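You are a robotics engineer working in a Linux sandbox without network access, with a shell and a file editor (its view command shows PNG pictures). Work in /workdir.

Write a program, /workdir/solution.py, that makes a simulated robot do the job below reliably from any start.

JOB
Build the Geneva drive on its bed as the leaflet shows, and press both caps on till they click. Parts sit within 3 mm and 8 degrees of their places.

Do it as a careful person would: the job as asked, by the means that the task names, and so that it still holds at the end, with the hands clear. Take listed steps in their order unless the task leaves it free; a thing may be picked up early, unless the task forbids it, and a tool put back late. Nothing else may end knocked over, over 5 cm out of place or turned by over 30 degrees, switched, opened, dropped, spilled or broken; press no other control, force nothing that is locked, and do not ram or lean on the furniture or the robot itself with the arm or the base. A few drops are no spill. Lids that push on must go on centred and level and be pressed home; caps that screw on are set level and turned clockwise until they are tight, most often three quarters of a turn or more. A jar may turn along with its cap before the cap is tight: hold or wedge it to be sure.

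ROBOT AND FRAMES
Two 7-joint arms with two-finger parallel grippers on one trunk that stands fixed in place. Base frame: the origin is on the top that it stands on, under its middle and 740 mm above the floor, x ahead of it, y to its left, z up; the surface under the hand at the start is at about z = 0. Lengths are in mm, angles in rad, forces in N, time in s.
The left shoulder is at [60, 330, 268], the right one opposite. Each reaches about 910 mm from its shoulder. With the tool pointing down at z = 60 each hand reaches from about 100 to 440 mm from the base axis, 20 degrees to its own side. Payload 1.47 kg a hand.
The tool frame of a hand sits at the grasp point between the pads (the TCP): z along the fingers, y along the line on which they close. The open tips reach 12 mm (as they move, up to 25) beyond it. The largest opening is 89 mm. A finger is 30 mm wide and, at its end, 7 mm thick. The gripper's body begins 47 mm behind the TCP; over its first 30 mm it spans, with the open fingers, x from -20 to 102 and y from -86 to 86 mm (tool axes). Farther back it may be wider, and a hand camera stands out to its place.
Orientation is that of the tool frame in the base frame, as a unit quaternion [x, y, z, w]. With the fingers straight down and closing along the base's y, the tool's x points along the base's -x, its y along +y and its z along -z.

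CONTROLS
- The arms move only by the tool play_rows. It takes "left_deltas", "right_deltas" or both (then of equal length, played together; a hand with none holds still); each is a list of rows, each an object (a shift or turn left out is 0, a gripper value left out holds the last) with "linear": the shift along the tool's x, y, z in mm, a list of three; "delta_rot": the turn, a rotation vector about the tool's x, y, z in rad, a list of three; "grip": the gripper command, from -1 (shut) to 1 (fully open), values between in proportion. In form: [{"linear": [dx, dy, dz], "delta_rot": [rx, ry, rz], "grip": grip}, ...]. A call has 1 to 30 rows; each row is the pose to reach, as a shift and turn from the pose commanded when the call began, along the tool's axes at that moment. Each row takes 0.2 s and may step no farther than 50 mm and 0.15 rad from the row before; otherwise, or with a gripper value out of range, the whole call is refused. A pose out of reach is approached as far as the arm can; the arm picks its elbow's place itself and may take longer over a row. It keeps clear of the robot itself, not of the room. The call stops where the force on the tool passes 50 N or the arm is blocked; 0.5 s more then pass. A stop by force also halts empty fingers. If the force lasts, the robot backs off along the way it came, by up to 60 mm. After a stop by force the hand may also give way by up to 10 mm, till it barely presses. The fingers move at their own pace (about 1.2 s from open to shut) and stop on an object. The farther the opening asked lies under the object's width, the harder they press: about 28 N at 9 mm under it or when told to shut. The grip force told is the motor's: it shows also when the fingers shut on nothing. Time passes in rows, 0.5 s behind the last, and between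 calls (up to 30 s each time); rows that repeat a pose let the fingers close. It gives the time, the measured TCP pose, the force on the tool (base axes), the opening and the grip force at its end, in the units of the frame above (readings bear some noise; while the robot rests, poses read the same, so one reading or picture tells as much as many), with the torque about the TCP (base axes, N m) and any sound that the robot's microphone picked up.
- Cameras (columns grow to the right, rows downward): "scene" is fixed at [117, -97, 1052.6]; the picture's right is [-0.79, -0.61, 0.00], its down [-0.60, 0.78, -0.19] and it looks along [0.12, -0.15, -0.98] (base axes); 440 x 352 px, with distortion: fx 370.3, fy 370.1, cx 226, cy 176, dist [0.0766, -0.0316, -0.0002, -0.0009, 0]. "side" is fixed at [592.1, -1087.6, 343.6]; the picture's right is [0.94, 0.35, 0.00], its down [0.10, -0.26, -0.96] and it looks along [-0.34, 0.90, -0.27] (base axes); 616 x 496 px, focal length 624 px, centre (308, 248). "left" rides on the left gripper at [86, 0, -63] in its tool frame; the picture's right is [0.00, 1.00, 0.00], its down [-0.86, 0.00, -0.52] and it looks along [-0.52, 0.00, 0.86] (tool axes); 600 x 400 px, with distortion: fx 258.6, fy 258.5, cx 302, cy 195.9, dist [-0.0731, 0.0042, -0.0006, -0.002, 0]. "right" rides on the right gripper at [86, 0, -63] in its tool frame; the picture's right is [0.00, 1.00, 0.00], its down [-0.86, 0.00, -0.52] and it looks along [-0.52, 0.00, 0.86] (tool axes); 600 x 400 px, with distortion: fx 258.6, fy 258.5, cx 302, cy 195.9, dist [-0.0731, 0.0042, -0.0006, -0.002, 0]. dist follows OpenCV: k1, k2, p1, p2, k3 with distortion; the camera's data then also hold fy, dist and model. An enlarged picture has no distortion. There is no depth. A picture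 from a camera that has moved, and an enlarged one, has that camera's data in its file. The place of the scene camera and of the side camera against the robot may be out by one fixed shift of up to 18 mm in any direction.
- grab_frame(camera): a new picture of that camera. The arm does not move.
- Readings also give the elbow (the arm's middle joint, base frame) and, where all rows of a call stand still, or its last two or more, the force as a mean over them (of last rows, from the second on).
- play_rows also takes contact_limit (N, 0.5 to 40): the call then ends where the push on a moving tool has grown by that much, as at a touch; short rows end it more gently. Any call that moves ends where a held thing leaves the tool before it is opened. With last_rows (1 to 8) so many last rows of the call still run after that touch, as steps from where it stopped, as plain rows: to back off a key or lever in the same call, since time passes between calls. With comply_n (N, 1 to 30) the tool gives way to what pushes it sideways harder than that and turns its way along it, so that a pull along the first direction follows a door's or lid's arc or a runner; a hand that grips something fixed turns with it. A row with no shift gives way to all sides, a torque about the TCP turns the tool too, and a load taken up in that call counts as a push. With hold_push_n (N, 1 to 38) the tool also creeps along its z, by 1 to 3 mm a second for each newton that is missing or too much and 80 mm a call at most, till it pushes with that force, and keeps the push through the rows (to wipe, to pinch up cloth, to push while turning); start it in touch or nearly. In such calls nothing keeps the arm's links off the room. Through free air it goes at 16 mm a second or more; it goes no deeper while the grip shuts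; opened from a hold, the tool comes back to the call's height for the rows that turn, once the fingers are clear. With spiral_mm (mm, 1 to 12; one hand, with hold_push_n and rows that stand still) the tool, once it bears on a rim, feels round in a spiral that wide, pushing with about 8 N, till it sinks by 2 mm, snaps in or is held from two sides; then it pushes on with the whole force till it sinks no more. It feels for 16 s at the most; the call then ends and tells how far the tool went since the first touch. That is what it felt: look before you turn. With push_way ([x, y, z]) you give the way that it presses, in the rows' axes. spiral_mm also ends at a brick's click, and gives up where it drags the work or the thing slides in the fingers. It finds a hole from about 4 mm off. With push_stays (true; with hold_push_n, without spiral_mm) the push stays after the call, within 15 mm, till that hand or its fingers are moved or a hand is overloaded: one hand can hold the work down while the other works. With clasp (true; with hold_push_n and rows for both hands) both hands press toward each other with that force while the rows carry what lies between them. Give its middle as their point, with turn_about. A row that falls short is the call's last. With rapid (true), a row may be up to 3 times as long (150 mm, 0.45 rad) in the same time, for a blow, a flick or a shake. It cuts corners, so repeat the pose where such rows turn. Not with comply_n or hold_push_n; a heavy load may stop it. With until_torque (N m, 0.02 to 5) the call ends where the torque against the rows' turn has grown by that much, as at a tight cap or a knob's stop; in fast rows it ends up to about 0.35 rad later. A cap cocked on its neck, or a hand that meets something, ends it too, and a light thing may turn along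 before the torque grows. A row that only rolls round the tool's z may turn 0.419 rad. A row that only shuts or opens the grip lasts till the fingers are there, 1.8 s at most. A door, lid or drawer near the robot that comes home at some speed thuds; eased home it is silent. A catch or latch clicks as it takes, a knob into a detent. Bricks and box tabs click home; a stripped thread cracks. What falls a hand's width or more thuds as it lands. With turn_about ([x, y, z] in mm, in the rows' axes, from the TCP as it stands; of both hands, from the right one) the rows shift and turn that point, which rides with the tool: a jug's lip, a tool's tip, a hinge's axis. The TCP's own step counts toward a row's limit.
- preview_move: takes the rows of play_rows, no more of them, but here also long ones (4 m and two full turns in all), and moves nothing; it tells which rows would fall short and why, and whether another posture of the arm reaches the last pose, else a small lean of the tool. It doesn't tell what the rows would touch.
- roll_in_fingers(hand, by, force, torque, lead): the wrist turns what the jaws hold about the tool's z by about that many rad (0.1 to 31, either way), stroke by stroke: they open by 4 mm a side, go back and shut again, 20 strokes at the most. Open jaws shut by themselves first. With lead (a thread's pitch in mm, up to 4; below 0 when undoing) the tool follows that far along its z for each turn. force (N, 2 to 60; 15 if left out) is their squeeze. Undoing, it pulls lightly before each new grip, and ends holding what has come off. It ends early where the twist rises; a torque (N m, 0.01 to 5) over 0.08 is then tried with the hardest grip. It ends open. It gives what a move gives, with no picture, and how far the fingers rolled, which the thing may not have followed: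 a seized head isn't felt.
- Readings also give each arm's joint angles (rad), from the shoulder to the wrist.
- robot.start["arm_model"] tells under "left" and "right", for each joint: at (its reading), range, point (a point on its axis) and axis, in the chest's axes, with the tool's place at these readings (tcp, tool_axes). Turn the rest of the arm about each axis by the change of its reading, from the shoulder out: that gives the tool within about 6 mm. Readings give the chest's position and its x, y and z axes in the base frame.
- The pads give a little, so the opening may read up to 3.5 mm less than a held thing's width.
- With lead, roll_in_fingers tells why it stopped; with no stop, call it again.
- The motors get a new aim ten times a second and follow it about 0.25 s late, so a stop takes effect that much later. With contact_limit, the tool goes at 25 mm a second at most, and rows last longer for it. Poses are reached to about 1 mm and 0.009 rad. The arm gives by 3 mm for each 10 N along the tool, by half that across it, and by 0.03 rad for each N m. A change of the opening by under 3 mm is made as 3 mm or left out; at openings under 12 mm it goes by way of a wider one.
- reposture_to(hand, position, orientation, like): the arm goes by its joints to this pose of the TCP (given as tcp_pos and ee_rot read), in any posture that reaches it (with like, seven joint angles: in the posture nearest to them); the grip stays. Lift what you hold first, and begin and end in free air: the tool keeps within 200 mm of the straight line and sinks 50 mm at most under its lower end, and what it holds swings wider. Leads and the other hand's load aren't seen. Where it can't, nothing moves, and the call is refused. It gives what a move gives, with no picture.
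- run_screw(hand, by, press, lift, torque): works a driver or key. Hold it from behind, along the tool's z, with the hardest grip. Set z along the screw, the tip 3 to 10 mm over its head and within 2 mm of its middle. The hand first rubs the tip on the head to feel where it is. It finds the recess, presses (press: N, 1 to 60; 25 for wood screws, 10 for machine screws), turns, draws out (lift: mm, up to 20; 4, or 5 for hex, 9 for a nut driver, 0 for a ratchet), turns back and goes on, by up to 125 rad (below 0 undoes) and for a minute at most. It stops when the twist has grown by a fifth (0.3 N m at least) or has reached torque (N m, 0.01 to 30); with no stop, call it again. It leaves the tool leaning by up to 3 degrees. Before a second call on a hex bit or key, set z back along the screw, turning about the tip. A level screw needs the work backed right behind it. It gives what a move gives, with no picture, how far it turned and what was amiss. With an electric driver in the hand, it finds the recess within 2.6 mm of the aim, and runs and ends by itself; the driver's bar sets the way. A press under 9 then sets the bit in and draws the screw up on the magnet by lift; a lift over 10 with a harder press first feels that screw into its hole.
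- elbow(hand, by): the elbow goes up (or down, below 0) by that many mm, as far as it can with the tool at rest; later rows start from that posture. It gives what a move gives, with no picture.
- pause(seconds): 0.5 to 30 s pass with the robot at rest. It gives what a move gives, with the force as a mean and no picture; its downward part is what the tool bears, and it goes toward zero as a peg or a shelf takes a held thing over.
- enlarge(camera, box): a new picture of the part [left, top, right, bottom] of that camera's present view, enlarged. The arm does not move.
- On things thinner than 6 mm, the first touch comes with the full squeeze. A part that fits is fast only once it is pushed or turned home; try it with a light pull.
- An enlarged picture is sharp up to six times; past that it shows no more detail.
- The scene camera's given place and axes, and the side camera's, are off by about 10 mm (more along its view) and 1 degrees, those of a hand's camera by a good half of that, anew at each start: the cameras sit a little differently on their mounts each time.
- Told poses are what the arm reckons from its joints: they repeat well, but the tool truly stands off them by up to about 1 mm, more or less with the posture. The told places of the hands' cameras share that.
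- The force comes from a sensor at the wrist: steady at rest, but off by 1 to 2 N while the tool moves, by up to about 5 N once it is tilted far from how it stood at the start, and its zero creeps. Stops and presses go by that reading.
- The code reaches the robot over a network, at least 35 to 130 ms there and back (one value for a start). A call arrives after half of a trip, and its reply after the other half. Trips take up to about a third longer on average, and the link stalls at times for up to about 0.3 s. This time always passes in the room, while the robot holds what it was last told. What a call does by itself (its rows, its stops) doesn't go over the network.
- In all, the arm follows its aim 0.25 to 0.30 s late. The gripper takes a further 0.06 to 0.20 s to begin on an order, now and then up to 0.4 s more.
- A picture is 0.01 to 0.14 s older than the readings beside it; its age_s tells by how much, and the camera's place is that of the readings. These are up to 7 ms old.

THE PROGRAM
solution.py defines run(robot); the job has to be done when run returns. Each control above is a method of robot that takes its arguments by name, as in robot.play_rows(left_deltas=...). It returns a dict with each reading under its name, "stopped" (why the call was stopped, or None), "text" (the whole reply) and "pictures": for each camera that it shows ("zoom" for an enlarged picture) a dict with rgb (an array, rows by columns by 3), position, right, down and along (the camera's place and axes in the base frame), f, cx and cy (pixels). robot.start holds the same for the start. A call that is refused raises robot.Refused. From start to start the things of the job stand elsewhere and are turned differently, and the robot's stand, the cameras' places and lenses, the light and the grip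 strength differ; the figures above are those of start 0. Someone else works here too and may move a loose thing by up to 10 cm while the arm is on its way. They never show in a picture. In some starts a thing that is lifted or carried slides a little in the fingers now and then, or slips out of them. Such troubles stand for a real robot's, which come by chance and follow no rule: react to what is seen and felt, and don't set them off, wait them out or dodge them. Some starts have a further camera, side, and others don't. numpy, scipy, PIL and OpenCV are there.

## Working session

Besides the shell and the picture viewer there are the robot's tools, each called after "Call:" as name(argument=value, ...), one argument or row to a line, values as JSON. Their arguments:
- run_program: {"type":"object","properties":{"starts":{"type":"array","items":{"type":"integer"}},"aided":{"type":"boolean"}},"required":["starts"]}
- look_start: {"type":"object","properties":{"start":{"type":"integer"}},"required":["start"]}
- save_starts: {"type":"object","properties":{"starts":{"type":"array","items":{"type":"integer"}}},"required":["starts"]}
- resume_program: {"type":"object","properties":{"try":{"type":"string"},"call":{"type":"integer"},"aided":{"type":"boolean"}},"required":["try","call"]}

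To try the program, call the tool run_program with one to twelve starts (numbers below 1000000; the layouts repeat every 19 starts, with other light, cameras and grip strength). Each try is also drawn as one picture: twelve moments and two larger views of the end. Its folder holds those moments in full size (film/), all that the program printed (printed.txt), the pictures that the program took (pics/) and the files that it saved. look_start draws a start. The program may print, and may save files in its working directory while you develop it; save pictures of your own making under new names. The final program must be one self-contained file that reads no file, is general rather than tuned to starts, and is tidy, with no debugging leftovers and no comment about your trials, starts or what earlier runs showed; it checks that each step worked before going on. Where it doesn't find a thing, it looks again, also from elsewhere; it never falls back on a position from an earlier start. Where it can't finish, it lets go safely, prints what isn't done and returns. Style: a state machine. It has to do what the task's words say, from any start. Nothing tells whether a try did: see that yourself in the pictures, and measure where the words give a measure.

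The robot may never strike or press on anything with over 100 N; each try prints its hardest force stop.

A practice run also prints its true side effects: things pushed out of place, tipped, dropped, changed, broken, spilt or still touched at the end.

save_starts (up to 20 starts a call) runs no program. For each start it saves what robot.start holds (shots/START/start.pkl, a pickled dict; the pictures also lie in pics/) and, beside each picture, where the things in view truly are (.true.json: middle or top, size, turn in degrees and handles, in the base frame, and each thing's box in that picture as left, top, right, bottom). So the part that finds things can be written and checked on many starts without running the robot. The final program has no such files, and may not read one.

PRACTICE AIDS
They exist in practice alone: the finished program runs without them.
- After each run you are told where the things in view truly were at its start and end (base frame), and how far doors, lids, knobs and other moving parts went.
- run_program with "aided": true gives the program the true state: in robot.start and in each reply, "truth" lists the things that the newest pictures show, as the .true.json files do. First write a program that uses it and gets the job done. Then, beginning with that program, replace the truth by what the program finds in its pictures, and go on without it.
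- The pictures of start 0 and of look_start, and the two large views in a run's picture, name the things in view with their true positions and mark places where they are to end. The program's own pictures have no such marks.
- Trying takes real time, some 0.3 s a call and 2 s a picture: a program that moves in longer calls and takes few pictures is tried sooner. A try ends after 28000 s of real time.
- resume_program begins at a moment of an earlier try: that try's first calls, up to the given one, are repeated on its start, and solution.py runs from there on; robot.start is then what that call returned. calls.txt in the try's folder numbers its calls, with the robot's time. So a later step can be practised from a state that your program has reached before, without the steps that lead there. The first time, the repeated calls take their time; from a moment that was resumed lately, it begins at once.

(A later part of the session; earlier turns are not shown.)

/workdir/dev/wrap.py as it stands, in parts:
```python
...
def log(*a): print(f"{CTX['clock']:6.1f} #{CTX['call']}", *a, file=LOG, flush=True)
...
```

Call:
run_program(
  starts=[40,42,45,48,49,50,51,55],
  aided=true,
)

```text
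start 40: the program ran to its end; ended at 1557 s after 1143 calls; force stops 0; side effects: none; picture: runs/028_start40/film.png
truly, at the start (base frame, mm): drive bed middle [330.0, -248.0, 38.0], turned 129.0 degrees; short collar middle [158.0, -332.0, 4.0], turned -101.0 degrees; tall collar middle [540.0, -550.0, 9.0], turned 115.0 degrees; crank wheel middle [124.0, 183.0, 22.0], turned 121.0 degrees; pin roller middle [223.0, -104.0, 5.0], turned 69.0 degrees; star wheel middle [594.0, -340.0, 17.0], turned -160.0 degrees; crank handle middle [166.0, -90.0, 20.0], turned 28.0 degrees; index dial middle [581.0, -175.0, 5.0], turned -44.0 degrees; dial pointer middle [434.0, -41.0, 34.0], turned -22.0 degrees; post cap middle [521.0, -437.0, 8.0], turned -168.0 degrees; post cap middle [385.0, -438.0, 8.0], turned 22.0 degrees; leaflet middle [567.0, 63.0, 133.0], turned -47.0 degrees; pointer block middle [433.0, -40.0, 11.0], turned -22.0 degrees
truly, at the end (base frame, mm): drive bed middle [330.0, -248.0, 38.0], turned 129.0 degrees; short collar middle [363.0, -288.0, 19.0], turned -86.0 degrees; tall collar middle [319.0, -233.0, 24.0], turned 6.0 degrees; crank wheel middle [363.0, -288.0, 45.0], turned -51.0 degrees; pin roller middle [565.0, -87.0, 6.0], turned 31.0 degrees; star wheel middle [594.0, -340.0, 17.0], turned -160.0 degrees; crank handle middle [166.0, -90.0, 20.0], turned 28.0 degrees; index dial middle [581.0, -175.0, 5.0], turned -44.0 degrees; dial pointer middle [434.0, -41.0, 34.0], turned -22.0 degrees; post cap middle [521.0, -437.0, 8.0], turned -168.0 degrees; post cap middle [385.0, -438.0, 8.0], turned 22.0 degrees
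Not fitted: roller, star wheel, handle, dial, pointer, cap, cap

start 42: the program ran to its end; ended at 2160 s after 1389 calls; force stops 0; side effects: none; picture: runs/028_start42/film.png
truly, at the start (base frame, mm): drive bed middle [389.0, 35.0, 38.0], turned 3.0 degrees; short collar middle [712.0, -32.0, 4.0], turned 43.0 degrees; tall collar middle [591.0, -142.0, 9.0], turned 58.0 degrees; crank wheel middle [71.0, 138.0, 22.0], turned 38.0 degrees; pin roller middle [226.0, 135.0, 5.0], turned -139.0 degrees; star wheel middle [811.0, 16.0, 17.0], turned 88.0 degrees; crank handle middle [371.0, -133.0, 20.0], turned -131.0 degrees; index dial middle [557.0, 86.0, 5.0], turned 159.0 degrees; dial pointer middle [372.0, 167.0, 34.0], turned 17.0 degrees; post cap middle [675.0, -100.0, 8.0], turned -154.0 degrees; post cap middle [691.0, 53.0, 8.0], turned 132.0 degrees; pointer block middle [370.0, 166.0, 11.0], turned 17.0 degrees; leaflet middle [572.0, 329.0, 133.0], turned 0.0 degrees
truly, at the end (base frame, mm): drive bed middle [389.0, 35.0, 38.0], turned 3.0 degrees; short collar middle [338.0, 31.0, 19.0], turned 105.0 degrees; tall collar middle [407.0, 35.0, 24.0], turned 28.0 degrees; crank wheel middle [337.0, 32.0, 45.0], turned -176.0 degrees; star wheel middle [408.0, 36.0, 49.0], turned 123.0 degrees; crank handle middle [324.0, 31.0, 76.0], turned -176.0 degrees; index dial middle [408.0, 36.0, 61.0], turned 123.0 degrees; dial pointer middle [341.0, 305.0, 6.0], turned -116.0 degrees; post cap middle [675.0, -100.0, 8.0], turned -154.0 degrees; post cap middle [691.0, 53.0, 8.0], turned 132.0 degrees
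Not fitted: pointer, cap, cap

start 45: the program ran to its end; ended at 2009 s after 1378 calls; force stops 1, the hardest at 69 N; side effects: pump leaflet was pushed out of place; picture: runs/028_start45/film.png
truly, at the start (base frame, mm): drive bed middle [488.0, -67.0, 38.0], turned 91.0 degrees; short collar middle [620.0, 90.0, 4.0], turned -168.0 degrees; tall collar middle [704.0, 50.0, 9.0], turned -107.0 degrees; crank wheel middle [228.0, -1.0, 22.0], turned -63.0 degrees; pin roller middle [363.0, -144.0, 5.0], turned -53.0 degrees; star wheel middle [858.0, 10.0, 17.0], turned -21.0 degrees; crank handle middle [478.0, -307.0, 20.0], turned -41.0 degrees; index dial middle [699.0, -88.0, 5.0], turned -49.0 degrees; dial pointer middle [358.0, 82.0, 34.0], turned 1.0 degrees; post cap middle [822.0, -248.0, 8.0], turned -103.0 degrees; post cap middle [597.0, -88.0, 8.0], turned -56.0 degrees; leaflet middle [571.0, 258.0, 133.0], turned -2.0 degrees; pointer block middle [356.0, 82.0, 11.0], turned 1.0 degrees
truly, at the end (base frame, mm): drive bed middle [488.0, -67.0, 38.0], turned 91.0 degrees; short collar middle [489.0, -119.0, 19.0], turned -168.0 degrees; tall collar middle [487.0, -49.0, 24.0], turned -41.0 degrees; crank wheel middle [489.0, -119.0, 45.0], turned -89.0 degrees; pin roller middle [490.0, -154.0, 36.0], turned 9.0 degrees; star wheel middle [487.0, -49.0, 49.0], turned 31.0 degrees; crank handle middle [489.0, -133.0, 76.0], turned -89.0 degrees; index dial middle [487.0, -49.0, 61.0], turned -29.0 degrees; dial pointer middle [486.0, 2.0, 41.0], turned 91.0 degrees; post cap middle [489.0, -119.0, 74.0], turned -26.0 degrees; post cap middle [749.0, 144.0, 10.0], turned -121.0 degrees
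Not fitted: cap

start 48: the program ran to its end; ended at 1148 s after 779 calls; force stops 0; side effects: none; picture: runs/028_start48/film.png
truly, at the start (base frame, mm): drive bed middle [435.0, 172.0, 38.0], turned 70.0 degrees; short collar middle [600.0, 7.0, 4.0], turned -119.0 degrees; tall collar middle [275.0, 165.0, 9.0], turned -76.0 degrees; crank wheel middle [670.0, 187.0, 22.0], turned 83.0 degrees; pin roller middle [740.0, 43.0, 5.0], turned -39.0 degrees; star wheel middle [226.0, 17.0, 17.0], turned 175.0 degrees; crank handle middle [518.0, -35.0, 20.0], turned -93.0 degrees; index dial middle [408.0, -60.0, 5.0], turned 109.0 degrees; dial pointer middle [638.0, -63.0, 34.0], turned -167.0 degrees; post cap middle [223.0, 113.0, 8.0], turned -10.0 degrees; post cap middle [435.0, 2.0, 8.0], turned -62.0 degrees; leaflet middle [564.0, -280.0, 133.0], turned -179.0 degrees; pointer block middle [640.0, -62.0, 11.0], turned -167.0 degrees
truly, at the end (base frame, mm): drive bed middle [435.0, 172.0, 38.0], turned 70.0 degrees; short collar middle [418.0, 123.0, 19.0], turned -150.0 degrees; tall collar middle [442.0, 188.0, 24.0], turned -24.0 degrees; crank wheel middle [418.0, 123.0, 45.0], turned -109.0 degrees; pin roller middle [406.0, 90.0, 36.0], turned -119.0 degrees; star wheel middle [441.0, 189.0, 49.0], turned -170.0 degrees; crank handle middle [413.0, 110.0, 76.0], turned -109.0 degrees; index dial middle [442.0, 189.0, 61.0], turned 130.0 degrees; dial pointer middle [459.0, 236.0, 40.0], turned 70.0 degrees; post cap middle [418.0, 123.0, 74.0], turned -65.0 degrees; post cap middle [441.0, 189.0, 74.0], turned -10.0 degrees
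The Geneva drive is built.

start 49: the program ran to its end; ended at 2061 s after 1424 calls; force stops 0; side effects: none; picture: runs/028_start49/film.png
truly, at the start (base frame, mm): drive bed middle [583.0, 36.0, 38.0], turned 90.0 degrees; short collar middle [423.0, -135.0, 4.0], turned 56.0 degrees; tall collar middle [726.0, 29.0, 9.0], turned 136.0 degrees; crank wheel middle [271.0, 122.0, 22.0], turned 167.0 degrees; pin roller middle [169.0, -94.0, 5.0], turned 60.0 degrees; star wheel middle [848.0, -32.0, 17.0], turned -142.0 degrees; crank handle middle [370.0, -32.0, 20.0], turned 142.0 degrees; index dial middle [491.0, -126.0, 5.0], turned 153.0 degrees; dial pointer middle [410.0, 107.0, 34.0], turned 29.0 degrees; post cap middle [736.0, -155.0, 8.0], turned -3.0 degrees; post cap middle [474.0, -16.0, 8.0], turned -66.0 degrees; pointer block middle [409.0, 106.0, 11.0], turned 29.0 degrees; leaflet middle [612.0, 282.0, 133.0], turned -5.0 degrees
truly, at the end (base frame, mm): drive bed middle [583.0, 36.0, 38.0], turned 90.0 degrees; short collar middle [583.0, -15.0, 19.0], turned 73.0 degrees; tall collar middle [583.0, 55.0, 24.0], turned -84.0 degrees; crank wheel middle [583.0, -16.0, 45.0], turned -89.0 degrees; pin roller middle [584.0, -51.0, 36.0], turned 50.0 degrees; star wheel middle [583.0, 55.0, 49.0], turned -149.0 degrees; crank handle middle [583.0, -29.0, 76.0], turned -89.0 degrees; index dial middle [583.0, 55.0, 61.0], turned -149.0 degrees; dial pointer middle [583.0, 106.0, 41.0], turned 90.0 degrees; post cap middle [583.0, -16.0, 74.0], turned 59.0 degrees; post cap middle [583.0, 54.0, 74.0], turned 134.0 degrees
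The Geneva drive is built.

start 50: the program ran to its end; ended at 2179 s after 1608 calls; force stops 0; side effects: none; picture: runs/028_start50/film.png
truly, at the start (base frame, mm): drive bed middle [348.0, -274.0, 38.0], turned -39.0 degrees; short collar middle [177.0, -125.0, 4.0], turned 12.0 degrees; tall collar middle [438.0, -172.0, 9.0], turned -60.0 degrees; crank wheel middle [166.0, 35.0, 22.0], turned 25.0 degrees; pin roller middle [86.0, -215.0, 5.0], turned -117.0 degrees; star wheel middle [585.0, -396.0, 17.0], turned 166.0 degrees; crank handle middle [405.0, -72.0, 20.0], turned 123.0 degrees; index dial middle [381.0, -540.0, 5.0], turned 132.0 degrees; dial pointer middle [292.0, -28.0, 33.0], turned -65.0 degrees; post cap middle [251.0, -379.0, 8.0], turned -178.0 degrees; post cap middle [235.0, -431.0, 8.0], turned 42.0 degrees; leaflet middle [552.0, -7.0, 133.0], turned -46.0 degrees; pointer block middle [291.0, -26.0, 11.0], turned -65.0 degrees
truly, at the end (base frame, mm): drive bed middle [348.0, -274.0, 38.0], turned -39.0 degrees; short collar middle [307.0, -242.0, 19.0], turned -32.0 degrees; tall collar middle [362.0, -285.0, 24.0], turned -86.0 degrees; crank wheel middle [307.0, -242.0, 45.0], turned 140.0 degrees; pin roller middle [281.0, -220.0, 36.0], turned 146.0 degrees; star wheel middle [361.0, -286.0, 49.0], turned -159.0 degrees; crank handle middle [296.0, -233.0, 76.0], turned 140.0 degrees; index dial middle [361.0, -286.0, 61.0], turned -159.0 degrees; dial pointer middle [402.0, -318.0, 41.0], turned -39.0 degrees; post cap middle [133.0, -350.0, 10.0], turned 47.0 degrees; post cap middle [235.0, -431.0, 8.0], turned 42.0 degrees
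Not fitted: cap, cap

start 51: the program ran to its end; ended at 2567 s after 2003 calls; force stops 0; side effects: none; picture: runs/028_start51/film.png
truly, at the start (base frame, mm): drive bed middle [316.0, -228.0, 38.0], turned -44.0 degrees; short collar middle [353.0, -77.0, 4.0], turned 91.0 degrees; tall collar middle [408.0, -411.0, 9.0], turned -27.0 degrees; crank wheel middle [202.0, -347.0, 22.0], turned 51.0 degrees; pin roller middle [245.0, -73.0, 5.0], turned 177.0 degrees; star wheel middle [484.0, -329.0, 17.0], turned -33.0 degrees; crank handle middle [139.0, -98.0, 20.0], turned 143.0 degrees; index dial middle [521.0, -199.0, 5.0], turned 125.0 degrees; dial pointer middle [156.0, 10.0, 34.0], turned -36.0 degrees; post cap middle [443.0, -131.0, 8.0], turned 95.0 degrees; post cap middle [459.0, -448.0, 8.0], turned -37.0 degrees; leaflet middle [517.0, 13.0, 133.0], turned -44.0 degrees
truly, at the end (base frame, mm): drive bed middle [316.0, -228.0, 38.0], turned -44.0 degrees; short collar middle [279.0, -191.0, 19.0], turned 92.0 degrees; tall collar middle [329.0, -240.0, 24.0], turned 2.0 degrees; crank wheel middle [279.0, -192.0, 45.0], turned 136.0 degrees; pin roller middle [254.0, -168.0, 36.0], turned 67.0 degrees; star wheel middle [329.0, -240.0, 49.0], turned -45.0 degrees; crank handle middle [269.0, -182.0, 76.0], turned 136.0 degrees; index dial middle [329.0, -241.0, 61.0], turned -106.0 degrees; dial pointer middle [366.0, -277.0, 41.0], turned -44.0 degrees; post cap middle [279.0, -192.0, 74.0], turned -43.0 degrees; post cap middle [329.0, -241.0, 74.0], turned -7.0 degrees
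The Geneva drive is built.

start 55: the program ran to its end; ended at 1880 s after 1402 calls; force stops 0; side effects: none; picture: runs/028_start55/film.png
truly, at the start (base frame, mm): drive bed middle [493.0, -196.0, 38.0], turned -11.0 degrees; short collar middle [435.0, 21.0, 4.0], turned 84.0 degrees; tall collar middle [455.0, 159.0, 9.0], turned -11.0 degrees; crank wheel middle [253.0, 54.0, 22.0], turned -107.0 degrees; pin roller middle [351.0, 61.0, 5.0], turned 32.0 degrees; star wheel middle [810.0, 41.0, 17.0], turned 92.0 degrees; crank handle middle [190.0, 163.0, 20.0], turned -97.0 degrees; index dial middle [535.0, -2.0, 5.0], turned 55.0 degrees; dial pointer middle [380.0, 134.0, 34.0], turned 4.0 degrees; post cap middle [562.0, 155.0, 8.0], turned -174.0 degrees; post cap middle [693.0, -144.0, 8.0], turned 128.0 degrees; pointer block middle [378.0, 134.0, 11.0], turned 4.0 degrees; leaflet middle [606.0, 324.0, 133.0], turned 4.0 degrees
truly, at the end (base frame, mm): drive bed middle [493.0, -196.0, 38.0], turned -11.0 degrees; short collar middle [444.0, -185.0, 75.0], turned 51.0 degrees; tall collar middle [455.0, 159.0, 9.0], turned -11.0 degrees; crank wheel middle [253.0, 54.0, 22.0], turned -107.0 degrees; pin roller middle [351.0, 61.0, 5.0], turned 32.0 degrees; star wheel middle [807.0, 37.0, 17.0], turned 96.0 degrees; crank handle middle [190.0, 163.0, 20.0], turned -97.0 degrees; index dial middle [535.0, -2.0, 5.0], turned 55.0 degrees; dial pointer middle [380.0, 134.0, 34.0], turned 4.0 degrees; post cap middle [562.0, 155.0, 8.0], turned -174.0 degrees; post cap middle [693.0, -144.0, 8.0], turned 128.0 degrees
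Not fitted: short collar, tall collar, crank wheel, roller, star wheel, handle, dial, pointer, cap, cap
```

```bash
cd /workdir; cat > dev/ev.sh <<'EOF'
#!/bin/sh
# dev/ev.sh RUN t0 t1 [n]: recovery events between clock times
awk -v a=$2 -v b=$3 '$1>=a && $1<=b' /workdir/runs/$1/log.txt | grep "POSE\|PLAN\|DROP\|!!" | sed -e 's/  */ /g' -e 's/\[ /[/g' -e 's/\.0,/,/g' -e 's/\.0\]/]/g' -e 's/; the commanded.*//' -e 's/stopped in row//' -e 's/Trouble //' -e 's/ [0-9.]*s$//' -e 's/stage pick tilt//' -e 's/the force on the tool changed by as much as was asked/LIMIT/' -e 's/\([0-9]\)\.[0-9] /\1 /g' | grep -v "for a test\|no way to\|not where" | cut -c1-120 | head -${4:-20}
EOF
chmod +x dev/ev.sh; for s in 55 40 50; do echo == $s; dev/ev.sh 028_start$s 0 3000 22; done
```

```text
== 55
 113 #80 DROP short collar 0.99 0.46 [441 -185 112.3]
 129 #93 POSE17 short collar 0.32 at [439 -187 42.7] tilt 87 true [([444, -185, 75], 32)]
 306 #230 !! it is nowhere to be seen
 355 #256 POSE34 short collar 0.24 at [442. -192 40.7] tilt 89 true [([444, -185, 75], 32)]
 393 #284 POSE39 short collar 0.34 at [461 -260 13.2] tilt 61 true [([444, -185, 75], 32)]
 433 #312 POSE44 short collar 0.01 at [445 -188 13.2] tilt 84 true [([444, -185, 75], 32)]
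 511 #368 POSE51 short collar 0.29 at [444 149 13.3] tilt 82 true [([444, -185, 75], 32)]
 595 #437 POSE60 short collar 0.28 at [434 -194 38.1] tilt 85 true [([444, -185, 75], 32)]
 743 #569 POSE76 short collar 0.29 at [473 -261 13.2] tilt 85 true [([444, -185, 75], 32)]
 850 #655 POSE87 short collar 0.47 at [452 -126 13.2] tilt 61 true [([444, -185, 75], 32)]
 961 #745 POSE98 short collar 0.62 at [442 237 47. ] tilt 85 true [([444, -185, 75], 32)]
 961 #745 PLAN None
 961 #745 PLAN None
1004 #766 POSE102 short collar 0.67 at [403 240. 49.4] tilt 75 true [([444, -185, 75], 32)]
1004 #766 PLAN None
1004 #766 PLAN None
1043 #784 POSE106 short collar 0.55 at [440 231 33.5] tilt 81 true [([444, -185, 75], 32)]
1128 #853 POSE115 short collar 0.35 at [394 -149 13.2] tilt 62 true [([444, -185, 75], 32)]
1242 #938 POSE125 short collar 0.09 at [-228 -618 75.2] tilt 79 true [([444, -185, 75], 32)]
1428 #1087 POSE142 short collar 0.44 at [451 229 20.7] tilt 87 true [([444, -185, 75], 32)]
1536 #1171 POSE152 short collar 0.06 at [-222 -674 13. ] tilt 88 true [([444, -185, 75], 32)]
1676 #1275 POSE164 short collar 0.41 at [379 133 53.5] tilt 79 true [([444, -185, 75], 32)]
== 40
 139 #104 DROP tall collar 0.00 0.69 [539 -550 105.8]
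 160 #124 POSE30 tall collar 0.81 at [518 -577 12.9] tilt 90 true [([518, -578, 13], 90)]
 160 #124 PLAN  4 end tilt 63 part 27
 225 #167 POSE37 tall collar 0.84 at [230 51 8.5] tilt 0 true [([231, 52, 9], 0)]
 337 #243 DROP roller 0.38 0.60 [295 -152 112.6]
 398 #299 POSE64 roller 0.45 at [275 -178 28.1] tilt 82 true [([565, -87, 6], 90)]
 473 #367 POSE72 roller 0.50 at [292 491 128.3] tilt 82 true [([565, -87, 6], 90)]
 576 #447 !! the arm fell short
 633 #488 !! the arm fell short
 687 #525 !! the arm fell short
 739 #562 !! the arm fell short
 795 #601 !! the arm fell short
 848 #638 !! the arm fell short
 900 #677 !! the arm fell short
 955 #718 !! the arm fell short
1007 #756 !! the arm fell short
1057 #793 !! the arm fell short
1120 #833 !! the arm fell short
1175 #872 !! the arm fell short
1228 #910 !! the arm fell short
1281 #948 !! the arm fell short
1336 #987 !! the arm fell short
== 50
 95 #75 !!  7 (right hand): the held thing left the tool
 116 #97 POSE22 short collar 0.71 at [180 -127 4. ] tilt 0 true [([180, -127, 4], 0)]
 214 #169 DROP crank wheel 0.36 0.21 [246 -41 129.8]
 626 #507 !! it is nowhere to be seen
 680 #542 POSE78 crank wheel 0.63 at [270 -46 46.8] tilt 47 true [([271, -46, 46], 47)]
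 758 #588 POSE89 roller 0.77 at [86 -215 5. ] tilt 0 true [([86, -215, 5], 0)]
 853 #660 !!  7 (right hand): the held thing left the tool
 876 #681 POSE114 handle 0.68 at [417 -106 20. ] tilt 0 true [([417, -107, 20], 0)]
 918 #694 DROP handle 0.76 0.16 [331 -206 128.8]
 937 #713 POSE120 handle 0.64 at [393 -188. 12.9] tilt 96 true [([393, -188, 12], 96)]
 937 #713 PLAN  4 end tilt 63 part 33
1014 #755 POSE127 handle 0.65 at [108 119 20. ] tilt 0 true [([109, 119, 20], 0)]
1092 #802 DROP dial 0.14 0.03 [381 -540 132.4]
1109 #821 POSE144 dial 0.75 at [381 -541 5. ] tilt 0 true [([382, -541, 5], 0)]
1181 #877 POSE160 pointer 0.64 at [303 -22 32. ] tilt 5 true [([304, -23, 32], 6)]
1219 #890 DROP pointer 0.98 0.22 [403 -269 152.2]
1248 #919 POSE167 pointer 0.65 at [251 -134 6.7] tilt 88 true [([252, -135, 6], 90)]
1248 #919 PLAN  29 end tilt 59 part 0
1321 #960 POSE174 pointer 0.66 at [97 128. 25.5] tilt 0 true [([97, 128, 26], 0)]
1394 #1001 DROP cap 0.00 0.00 [269 -384 125.2]
1416 #1027 POSE189 cap 0.69 at [132 -351 9.9] tilt 90 true [([133, -350, 10], 90), ([235, -431, 8], 0)]
1416 #1027 PLAN None
```

```bash
cd /workdir; wc -l src/*.py dev/wrap.py; cat build.sh dbuild.sh
```

```text
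run 023 (aided, forced drops; starts 19,21,23,25,29,33,35,37): 0/8; collars symmetric not handled, forearm hit table at tilt 1.1
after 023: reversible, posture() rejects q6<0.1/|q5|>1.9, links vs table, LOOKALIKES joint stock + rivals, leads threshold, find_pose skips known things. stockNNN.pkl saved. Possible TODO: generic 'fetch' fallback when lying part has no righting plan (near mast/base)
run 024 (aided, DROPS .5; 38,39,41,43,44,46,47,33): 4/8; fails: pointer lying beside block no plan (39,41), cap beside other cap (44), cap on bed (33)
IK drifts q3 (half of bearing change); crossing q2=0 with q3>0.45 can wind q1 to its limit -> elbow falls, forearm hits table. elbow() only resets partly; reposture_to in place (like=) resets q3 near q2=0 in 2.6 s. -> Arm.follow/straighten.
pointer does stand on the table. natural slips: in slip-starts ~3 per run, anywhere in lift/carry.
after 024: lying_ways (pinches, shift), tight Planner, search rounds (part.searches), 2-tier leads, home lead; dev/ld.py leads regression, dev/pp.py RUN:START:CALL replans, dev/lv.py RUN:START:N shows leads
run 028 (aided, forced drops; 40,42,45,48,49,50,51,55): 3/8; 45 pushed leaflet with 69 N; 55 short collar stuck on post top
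    20 src/00_head.py
   206 src/10_shapes.py
    45 src/15_parts.py
    70 src/17_kinds.py
    62 src/20_vision.py
    84 src/22_fit.py
    39 src/24_camera.py
   116 src/26_find.py
   117 src/30_arm.py
   118 src/32_move.py
   348 src/40_bench.py
    78 src/45_pilot.py
   203 src/50_look.py
   422 src/60_build.py
   127 dev/wrap.py
  2055 total
#!/bin/sh
cd /workdir; cat src/*.py > solution.py; cp solution.py sol.py
#!/bin/sh
cd /workdir; ./build.sh; cat sol.py dev/wrap.py > solution.py; python3 -m pyflakes sol.py 2>/dev/null; python3 -c "import sol"
```

```bash
cd /workdir; cat src/60_build.py
```

```text
# ------------------------------------------------------------------ the job

MOST_STEPS = 500
MOST_TROUBLES = 24      # with any one part

State = Enum("State", "SURVEY SEARCH RELOCATE EXAMINE CALIBRATE CHOOSE APPROACH GRASP CARRY ALIGN INSERT TRUE_UP "
                      "RELEASE PRESS CHECK SET_DOWN INSPECT RECOVER FINISH")


class Builder:
    """The state machine; each state is the method of its name, and returns the next."""

    def __init__(self, robot):
        self.robot = robot
        self.arms = [Arm(robot, "right"), Arm(robot, "left")]
        self.scene, self.scene_aligned = Camera(robot, "scene"), False
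        self.bench = Bench(self.arms)
        self.pilot = Pilot(self.bench)
        self.arm = self.part = self.plan = self.lookouts = None
        self.troubles = Counter()

    def run(self):
        state = State.SURVEY
        for _ in range(MOST_STEPS):
            if state is State.FINISH or self.troubles[self.part] > MOST_TROUBLES:
                break
            state = self.step(state)
        self.step(State.FINISH)
        missing = [part.kind.name for part in self.bench.parts if not part.fitted]
        print("Not fitted: " + ", ".join(missing) if missing else "The Geneva drive is built.")

    def step(self, state):
        try:
            return getattr(self, state.name.lower())()
        except (Trouble, self.robot.Refused) as trouble:
            print(f"{state.name} ({self.part.kind.name if self.part else 'bed'}): {trouble}")
            self.troubles[self.part] += 1
            return State.RECOVER

    # ---- finding things

    def sought(self):
        """The things to look for: the bed until a camera has been trued by it, then the loose parts."""
        if not (self.bench.bed.known and any(arm.calibrated for arm in self.arms)):
            return [self.bench.bed]
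        return [part for part in self.bench.parts if part.carrier is None]

    def found(self):
        """Whether enough is known to go on: everything at first, later the part that is due."""
        return self.bench.bed.known and all(thing.known for thing in ([self.part] if self.part else self.sought()))

    def scan(self, view, doubt, within=np.inf):
        """Searches a wide picture; for a strayed part it takes up the best lead that is near enough to its last place."""
        part, lost = self.part, self.part and self.part.strayed
        take_stock(self.bench, view, [thing for thing in self.sought() if not (lost and thing is part)], doubt)
        if lost and not part.known:
            hints = [(norm((place - part.last_place)[:2]), strength, part.misses(place), place)
                     for strength, place in leads(self.bench, view, part) + [(0.3, np.r_[part.last_place[:2], 10])]]
            rated = [(min(away, 250) - 500 * strength + 150 * misses, place) for away, strength, misses, place in hints
                     if away < within and misses < 2 and strength > 0.48 - 0.2 * part.searches]
            if rated:
                part.put(frame(min(rated, key=itemgetter(0))[1] - part.shape.middle), doubt=doubt + 10)

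    def survey(self):
        """Looks over the bench with the scene camera."""
        for arm in self.arms:
            self.pilot.stow(arm)
        view, bed = self.scene.panorama(), self.bench.bed
        if not self.scene_aligned and bed.known and not bed.doubt:
            self.scene_aligned = align_scene(self.bench, self.scene, view)
        self.scan(view, 4 if self.scene_aligned else 35)
        arms = sorted(self.arms, key=lambda arm: not arm.calibrated)
        self.lookouts = product(arms, ((0.5, 600), (0, 330), (1.2, 330), (-0.7, 400), (1.9, 250)))
        return State.CHOOSE if self.found() else State.SEARCH

    def search(self):
        """Looks for what is missing from one more place, with a hand's camera."""
        for self.arm, (bearing, distance) in self.lookouts:
            linkage = self.arm.linkage
            target = linkage.from_polar(np.r_[-bearing * np.sign(linkage.shoulder[1]), distance, np.zeros(5)])[:3, 3]
            if self.pilot.face(self.arm, target, 520):
                self.scan(self.arm.camera.panorama(2), 4 if self.arm.calibrated else 25)
                return State.CHOOSE if self.found() else State.SEARCH
        if self.part is None and self.bench.bed.known:
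            return State.CHOOSE
        lost = self.part or self.bench.bed
        lost.missed_at, lost.searches = [], lost.searches + 1
        self.troubles[self.part] += 4
        raise Trouble("it is nowhere to be seen")

    def relocate(self):
        """Looks round the place where the part was last; from over its home it may have dropped into it."""
        arm, part = self.arm, self.part
        if part.known:
            part.forget()
        if part.last_place is None:
            return State.SURVEY
        if norm((part.last_place - apply(part.home, part.shape.middle))[:2]) < 10 and not part.misses(part.last_place):
            part.put(part.home)
            return State.CHOOSE
        for turn in (0, 1.6, -1.6):
            if self.pilot.face(arm, part.last_place * (1, 1, 0), 330, turn):
                self.scan(arm.camera.panorama(2), 2 if arm.calibrated else 25, 220)
            if part.known:
                return State.CHOOSE
        return State.SURVEY

    def examine(self):
        """Finds out how a strayed part lies, looking from several sides."""
        arm, part, looks = self.arm, self.part, []
        place, reach = part.middle, 20 + part.doubt
        for turn in (0, 1.6, -1.6, 0.7, -0.7, 2.5, -2.5):
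            if len(looks) < 3 and self.pilot.face(arm, place, 230, turn):
                view = arm.camera.close_up(place + (reach + part.shape.radius) * np.vstack([np.eye(3), -np.eye(3)]))
                looks.append((view, screens(self.bench, arm, part)))
        score, pose = find_pose(looks, part.kind, part.pose, reach) if looks else (0, None)
        if score < (0.55 if len(looks) > 1 else 0.7) - 0.04 * max(part.searches - 1, 0):
            self.miss(2)
        part.put(pose)
        part.strayed = False
        return State.CHOOSE

    def calibrate(self):
        """Learns where the arm's camera truly sits, from several looks at the bed."""
        arm, bench, sightings = self.arm, self.bench, []
        bed, guess, reach = bench.bed, bench.bed.pose, 25 + bench.bed.doubt
        for manner in ((420, 0, 0), (230, -1.4, 0), (260, 0, 100), (260, 0, -100), (230, 1.4, 0)):
            if self.pilot.face(arm, apply(guess, BED.middle), *manner):
                view = arm.camera.close_up(surroundings(BED, guess, reach - 10))
                score, pose = match(view, BED_KIND, guess, screens(bench, arm, bed), reach, 0.06, FREE)
                if score > 0.45:
                    sightings.append((view.pose @ inv(arm.camera.fix), inv(view.pose) @ pose))
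                    guess, reach = flat(*pose[:2, 3], 0, yaw_of(pose)), 35
        while len(sightings) >= (3 if bed.doubt else 2):
            fix, place, misfits = fit_mount(sightings, bed)
            if misfits.max() < 2:
                arm.camera.fix, arm.calibrated = fix, True
                bed.put(place)
                return State.CHOOSE if self.part else State.SURVEY
            del sightings[misfits.argmax()]
        bed.missed_at.append(bed.middle)
        if bed.doubt:
            bed.forget()
        raise Trouble("the bed isn't seen well enough")

    # ---- taking a part

    def choose(self):
        """Takes up the next step of the leaflet, and plans the grasp for it."""
        bench = self.bench
        if not any(arm.calibrated for arm in self.arms):
            self.arm = bench.main_arm
            return State.CALIBRATE
        self.part = part = next((part for part in bench.parts if not part.fitted), None)
        if part is None:
            return State.INSPECT
        if not part.known:
            return State.SURVEY
        arms = sorted(self.arms, key=lambda arm: (not arm.calibrated, arm is not self.arm))
        if part.strayed:
            self.arm = arms[0]
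            return State.EXAMINE
        self.plan = Planner(bench, part, arms).plan() or Planner(bench, part, arms, tight=True).plan()
        if self.plan is None:
            for arm in arms:
                arm.barred = []
            raise Trouble("there is no way to take it")
        self.arm = self.plan.arm
        return State.APPROACH if self.arm.calibrated else State.CALIBRATE

    def miss(self, weight=1):
        self.part.missed_at += [self.part.middle] * weight
        self.part.forget()
        raise Trouble("it is not where it was")

    def approach(self):
        """Goes over the part and looks at it; plans anew if it isn't as was thought."""
        arm, part, bench = self.arm, self.part, self.bench
        self.pilot.go(arm, bench.way_up(part, self.plan.grasp)[-1], WIDEST)
        before, reach = part.pose, 14 + part.doubt
        view, others = arm.camera.close_up(surroundings(part.shape, before, reach + 6)), screens(bench, arm, part)
        rivals = [part] + [other for other in bench.parts if other.kind is not part.kind and part.may_be_mistaken and other.may_be_mistaken]
        fits = {rival: match(view, rival.kind, before, others, reach, np.pi if part.doubt else 0.12, part.slack) for rival in rivals}
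        found = max(fits, key=lambda rival: fits[rival][0])
        score, pose = fits[found]
        if score < 0.45:
            self.miss()
        if found is not part:
            part.local, part.doubt = found.local, found.doubt
            found.put(pose)
            return State.CHOOSE
        part.put(nearest_twin(part.kind, pose, before), part.carrier)
        if part.kind is POINTER_KIND and not part.handled:
            bench.block.put(shifted(pose, (0, 0, -part.kind.rest)))
        shift, turn = norm(part.middle - apply(before, part.shape.middle)), norm(rotvec(part.pose @ inv(before)))
        return State.GRASP if shift < 8 and turn < 0.12 else State.CHOOSE

    def grasp(self):
        arm, part, grip = self.arm, self.part, self.plan.grip
        way = self.bench.way_up(part, self.plan.grasp)
        arm.play(straight(arm.pose, way[-1]), self.plan.opening)
        self.pilot.descend(arm, way[-2::-1])
        if not locate(self.bench, arm, part, 6, slack=part.slack):
            self.miss()
        arm.move(frame((part.pose @ self.plan.grasp)[:3, 3], arm.pose[:3, :3]), 3)
        arm.grip(grip.width - 10)
        if not arm.holds(grip.width):
            raise Trouble(f"the jaws closed to {arm.opening:.0f} mm")
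        threaded, arm.clicked = part.threaded, False
        part.put(part.pose, arm)
        part.handled, part.missed_at, part.searches = True, [], 0
        part.local[1, 3] -= apply(part.local, grip.middle)[1]
        if threaded:
            return State.INSERT
        if not arm.play(self.bench.way_up(part, inv(part.local))[1:]) and arm.reply["stopped"]:
            raise Trouble(arm.reply["stopped"])
        return State.CARRY if self.plan.final else State.SET_DOWN

    # ---- fitting it

    def tool_for(self, pose, rise=0.0):
        """Where the tool has to be for the held part to stand that far above a pose."""
        return shifted(pose, (0, 0, rise)) @ inv(self.part.local)

    def goal(self):
        """The part's home, turned the way that is nearest to the plan."""
        return nearest_twin(self.part.kind, self.part.home, self.plan.goal)

    def sight_held(self):
        """Looks how the part lies in the fingers."""
        if not self.arm.holds(self.plan.grip.width):
            raise Trouble("it is not in the hand")
        locate(self.bench, self.arm, self.part, 5, slack=IN_HAND)

    def sight_base(self, turn):
        """Looks at the bed and at what the part goes onto; that may have turned by up to turn."""
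        arm, bench, base = self.arm, self.bench, self.part.base
        if not (locate(bench, arm, bench.bed, 8) or locate(bench, arm, bench.bed, 110, 0.8)):
            raise Trouble("the bed is not where it was")
        if base is not bench.bed:
            locate(bench, arm, base, 2, turn, ON_POST)

    def carry(self):
        if not self.pilot.travel(self.arm, self.tool_for(self.goal(), self.bench.cruise + 10 - self.part.home[2, 3])):
            self.troubles[self.part] += 1
            return State.SET_DOWN
        self.sight_held()
        self.sight_base(0.5)
        return State.ALIGN

    def align(self):
        """Brings the part down to just above its place, and looks again from there."""
        arm, part = self.arm, self.part
        high = self.tool_for(self.goal(), self.bench.cruise - part.home[2, 3])
        if self.bench.room(arm).gap(self.tool_for(self.goal()), self.plan.grip.width) < -2:
            return State.SET_DOWN
        arm.move(high, 20)
        self.pilot.descend(arm, straight(high, self.tool_for(self.goal(), part.depth + 8), 15))
        self.sight_held()
        self.sight_base(0)
        return State.INSERT

    def slide(self, to, step, limit):
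        """Lowers the held part toward a height, giving way sideways, till it meets that much resistance."""
        self.arm.lift(to - self.part.height, step=step, comply_n=1, contact_limit=limit)
        if not self.arm.holds(self.plan.grip.width):
            raise Trouble("it is not in the hand")

    def enter(self):
        """Finds the way in: straight down, then from places round about."""
        arm, part = self.arm, self.part
        ahead = pointing_down(yaw_of(arm.pose))
        for x, y in ((0, 0), (0, 0), (2, 0), (-2, 0), (0, 2), (0, -2), (4, 0), (-4, 0)):
            arm.move(shifted(self.tool_for(self.goal(), part.depth + 3), ahead @ (x, y, 0)), 3, contact_limit=5)
            self.slide(part.depth - 11, 1, 15 if part.kind is CAP_KIND else 8)
            if part.height < part.depth - 3:
                return
            arm.lift(part.depth + 6 - part.height, step=4)
            self.sight_held()
            self.sight_base(0.2)
        raise Trouble("it doesn't go on")

    def wiggle(self):
        """Turns the part to and fro under a light push."""
        arm, part, axes = self.arm, self.part, self.part.pose[:3, :3]
        for way, turn in product((1, -1), (0.02, 0.04, 0.06, 0.08)):
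            if part.height > 2:
                tool = self.tool_for(frame(part.pose[:3, 3], axes) @ flat(yaw=way * turn))
                arm.play([tool] * 3, hold_push_n=4, push_way=(-arm.pose[2, :3]).tolist())

    def insert(self):
        part = self.part
        if not part.threaded:
            self.enter()
        if part.height > 14:
            self.slide(13, 5, 12)
        if part.height > 2 or part.kind not in (CAP_KIND, ROLLER_KIND):
            self.slide(-3, 1, 5)
        if part.height > 2 and part.kind.period:
            self.wiggle()
        if part.height > 2 or part.kind is CAP_KIND:
            self.sight_held()
        if part.height > (7 if part.kind is CAP_KIND else 2):
            raise Trouble(f"it stops {part.height:.1f} mm short")
        return State.TRUE_UP if part.kind is HANDLE_KIND and abs(part.askew) > 0.05 else State.RELEASE

    def true_up(self):
        """Turns the crank back by its handle, going past the mark by the play of the hexagon."""
        part = self.part
        start, turn = part.pose, -part.askew
        yaws = np.r_[np.arange(0, abs(turn) + 0.05, 0.025), abs(turn)] * np.sign(turn)
        self.arm.play([self.tool_for(start @ flat(yaw=yaw)) for yaw in yaws], contact_limit=10)
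        part.base.local = part.base.seat @ flat(yaw=part.askew)
        return State.RELEASE

    def release(self):
        arm, part = self.arm, self.part
        pose = shifted(self.goal(), (0, 0, part.height if part.kind is CAP_KIND else 0))
        arm.grip(self.plan.opening)
        part.put(pose, part.base)
        arm.lift(self.bench.cruise - pose[2, 3], step=15)
        return State.PRESS if part.kind is CAP_KIND else State.CHECK

    def press(self):
        """Pushes on a cap with the shut fingertips, ever harder, till it clicks."""
        arm, part = self.arm, self.part
        arm.grip(0)
        axes = pointing_down(yaw_of(arm.pose))
        tool = frame(apply(part.pose, (0, 0, 15)) - axes @ (0, 0, tip_reach(0)), axes)
        arm.move(shifted(tool, (0, 0, 20)), 15)
        arm.move(shifted(tool, (0, 0, 6)), 7, contact_limit=5)
        arm.move(shifted(tool, (0, 0, -6)), 2, contact_limit=3)
        for push in (10, 20, 30, 38, 38):
            if not arm.clicked:
                arm.play([arm.pose] * 8, hold_push_n=push)
        arm.lift(35, step=15)
        if not arm.clicked:
            raise Trouble("it hasn't clicked")
        part.local, part.fitted = part.seat, True
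        return State.CHOOSE

    def verify(self):
        """Looks whether the part sits in its place."""
        part = self.part
        part.fitted = False
        if not locate(self.bench, self.arm, part, 3, 0.3 * (part.kind is HANDLE_KIND), SLIDING):
            part.forget()
            raise Trouble("it is not seen in its place")
        if not part.threaded or part.height > 4 or part.kind is HANDLE_KIND and abs(part.askew) > 0.1:
            raise Trouble(f"it sits {part.height:.1f} mm high and {np.degrees(part.askew):.0f} degrees off")
        part.local, part.fitted = part.seat @ flat(yaw=yaw_of(part.local)), True

    def check(self):
        self.arm.grip(WIDEST)
        self.sight_base(0.5)
        self.verify()
        return State.CHOOSE

    def inspect(self):
        """Looks once more at the parts that lie on top."""
        if self.pilot.face(self.arm, self.bench.bed.middle, 230) and locate(self.bench, self.arm, self.bench.bed, 8):
            for self.part in self.bench.parts[5:8]:
                self.verify()
        return State.FINISH

    # ---- when something is amiss

    def lay_down(self):
        """Lowers the held part till it touches, lets go of it and draws back."""
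        arm, part = self.arm, self.part
        arm.lift(-part.shape.lowest(part.pose) - 4, step=1.5, contact_limit=2.5)
        arm.grip(self.plan.opening)
        part.forget()
        arm.move(arm.pose @ flat(z=-35), 10)
        arm.lift(self.bench.cruise + 25 - arm.pose[2, 3], step=20)

    def set_down(self):
        """Takes the held part to a bare patch of the bench."""
        arm, part, bench, grasp = self.arm, self.part, self.bench, inv(self.part.local)
        stance = stance_for(part, self.plan.goal[:3, :3], grasp, self.plan.opening)
        end = best_goal(bench.room(arm), [place @ stance for place in bench.free_places(part)], grasp, self.plan.opening, bench.cruise)
        if end is None:
            raise Trouble("there is no place to set it down")
        self.pilot.go(arm, self.tool_for(end[1], bench.cruise))
        self.sight_held()
        self.pilot.descend(arm, straight(arm.pose, self.tool_for(end[1], 7), 15))
        self.lay_down()
        self.troubles[part] += 1
        return State.RELOCATE

    def recover(self):
        """Gets the hand clear after a step that failed, and goes back as far as need be."""
        arm, part = self.arm, self.part
        if part is None or arm.stowed and not self.bench.held:
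            return State.SURVEY
        arm.wait(1.5)
        if self.bench.held and arm.holds(self.plan.grip.width):
            self.pilot.rise(arm)
            return State.CARRY if self.plan.final and self.troubles[part] % 3 else State.SET_DOWN
        if self.bench.held:
            part.forget()
        if self.plan and arm.opening < self.plan.opening - 3:
            arm.grip(self.plan.opening)
        self.pilot.rise(arm)
        return State.CHOOSE if part.known and part.threaded else State.RELOCATE

    def finish(self):
        """Puts down what is still in the hand, and folds both arms away."""
        if self.bench.held:
            self.step(State.SET_DOWN)
        if self.bench.held:
            self.lay_down()
        for arm in self.arms:
            if not arm.stowed:
                self.pilot.rise(arm)
                self.pilot.stow(arm)


def run(robot):
    Builder(robot).run()
```

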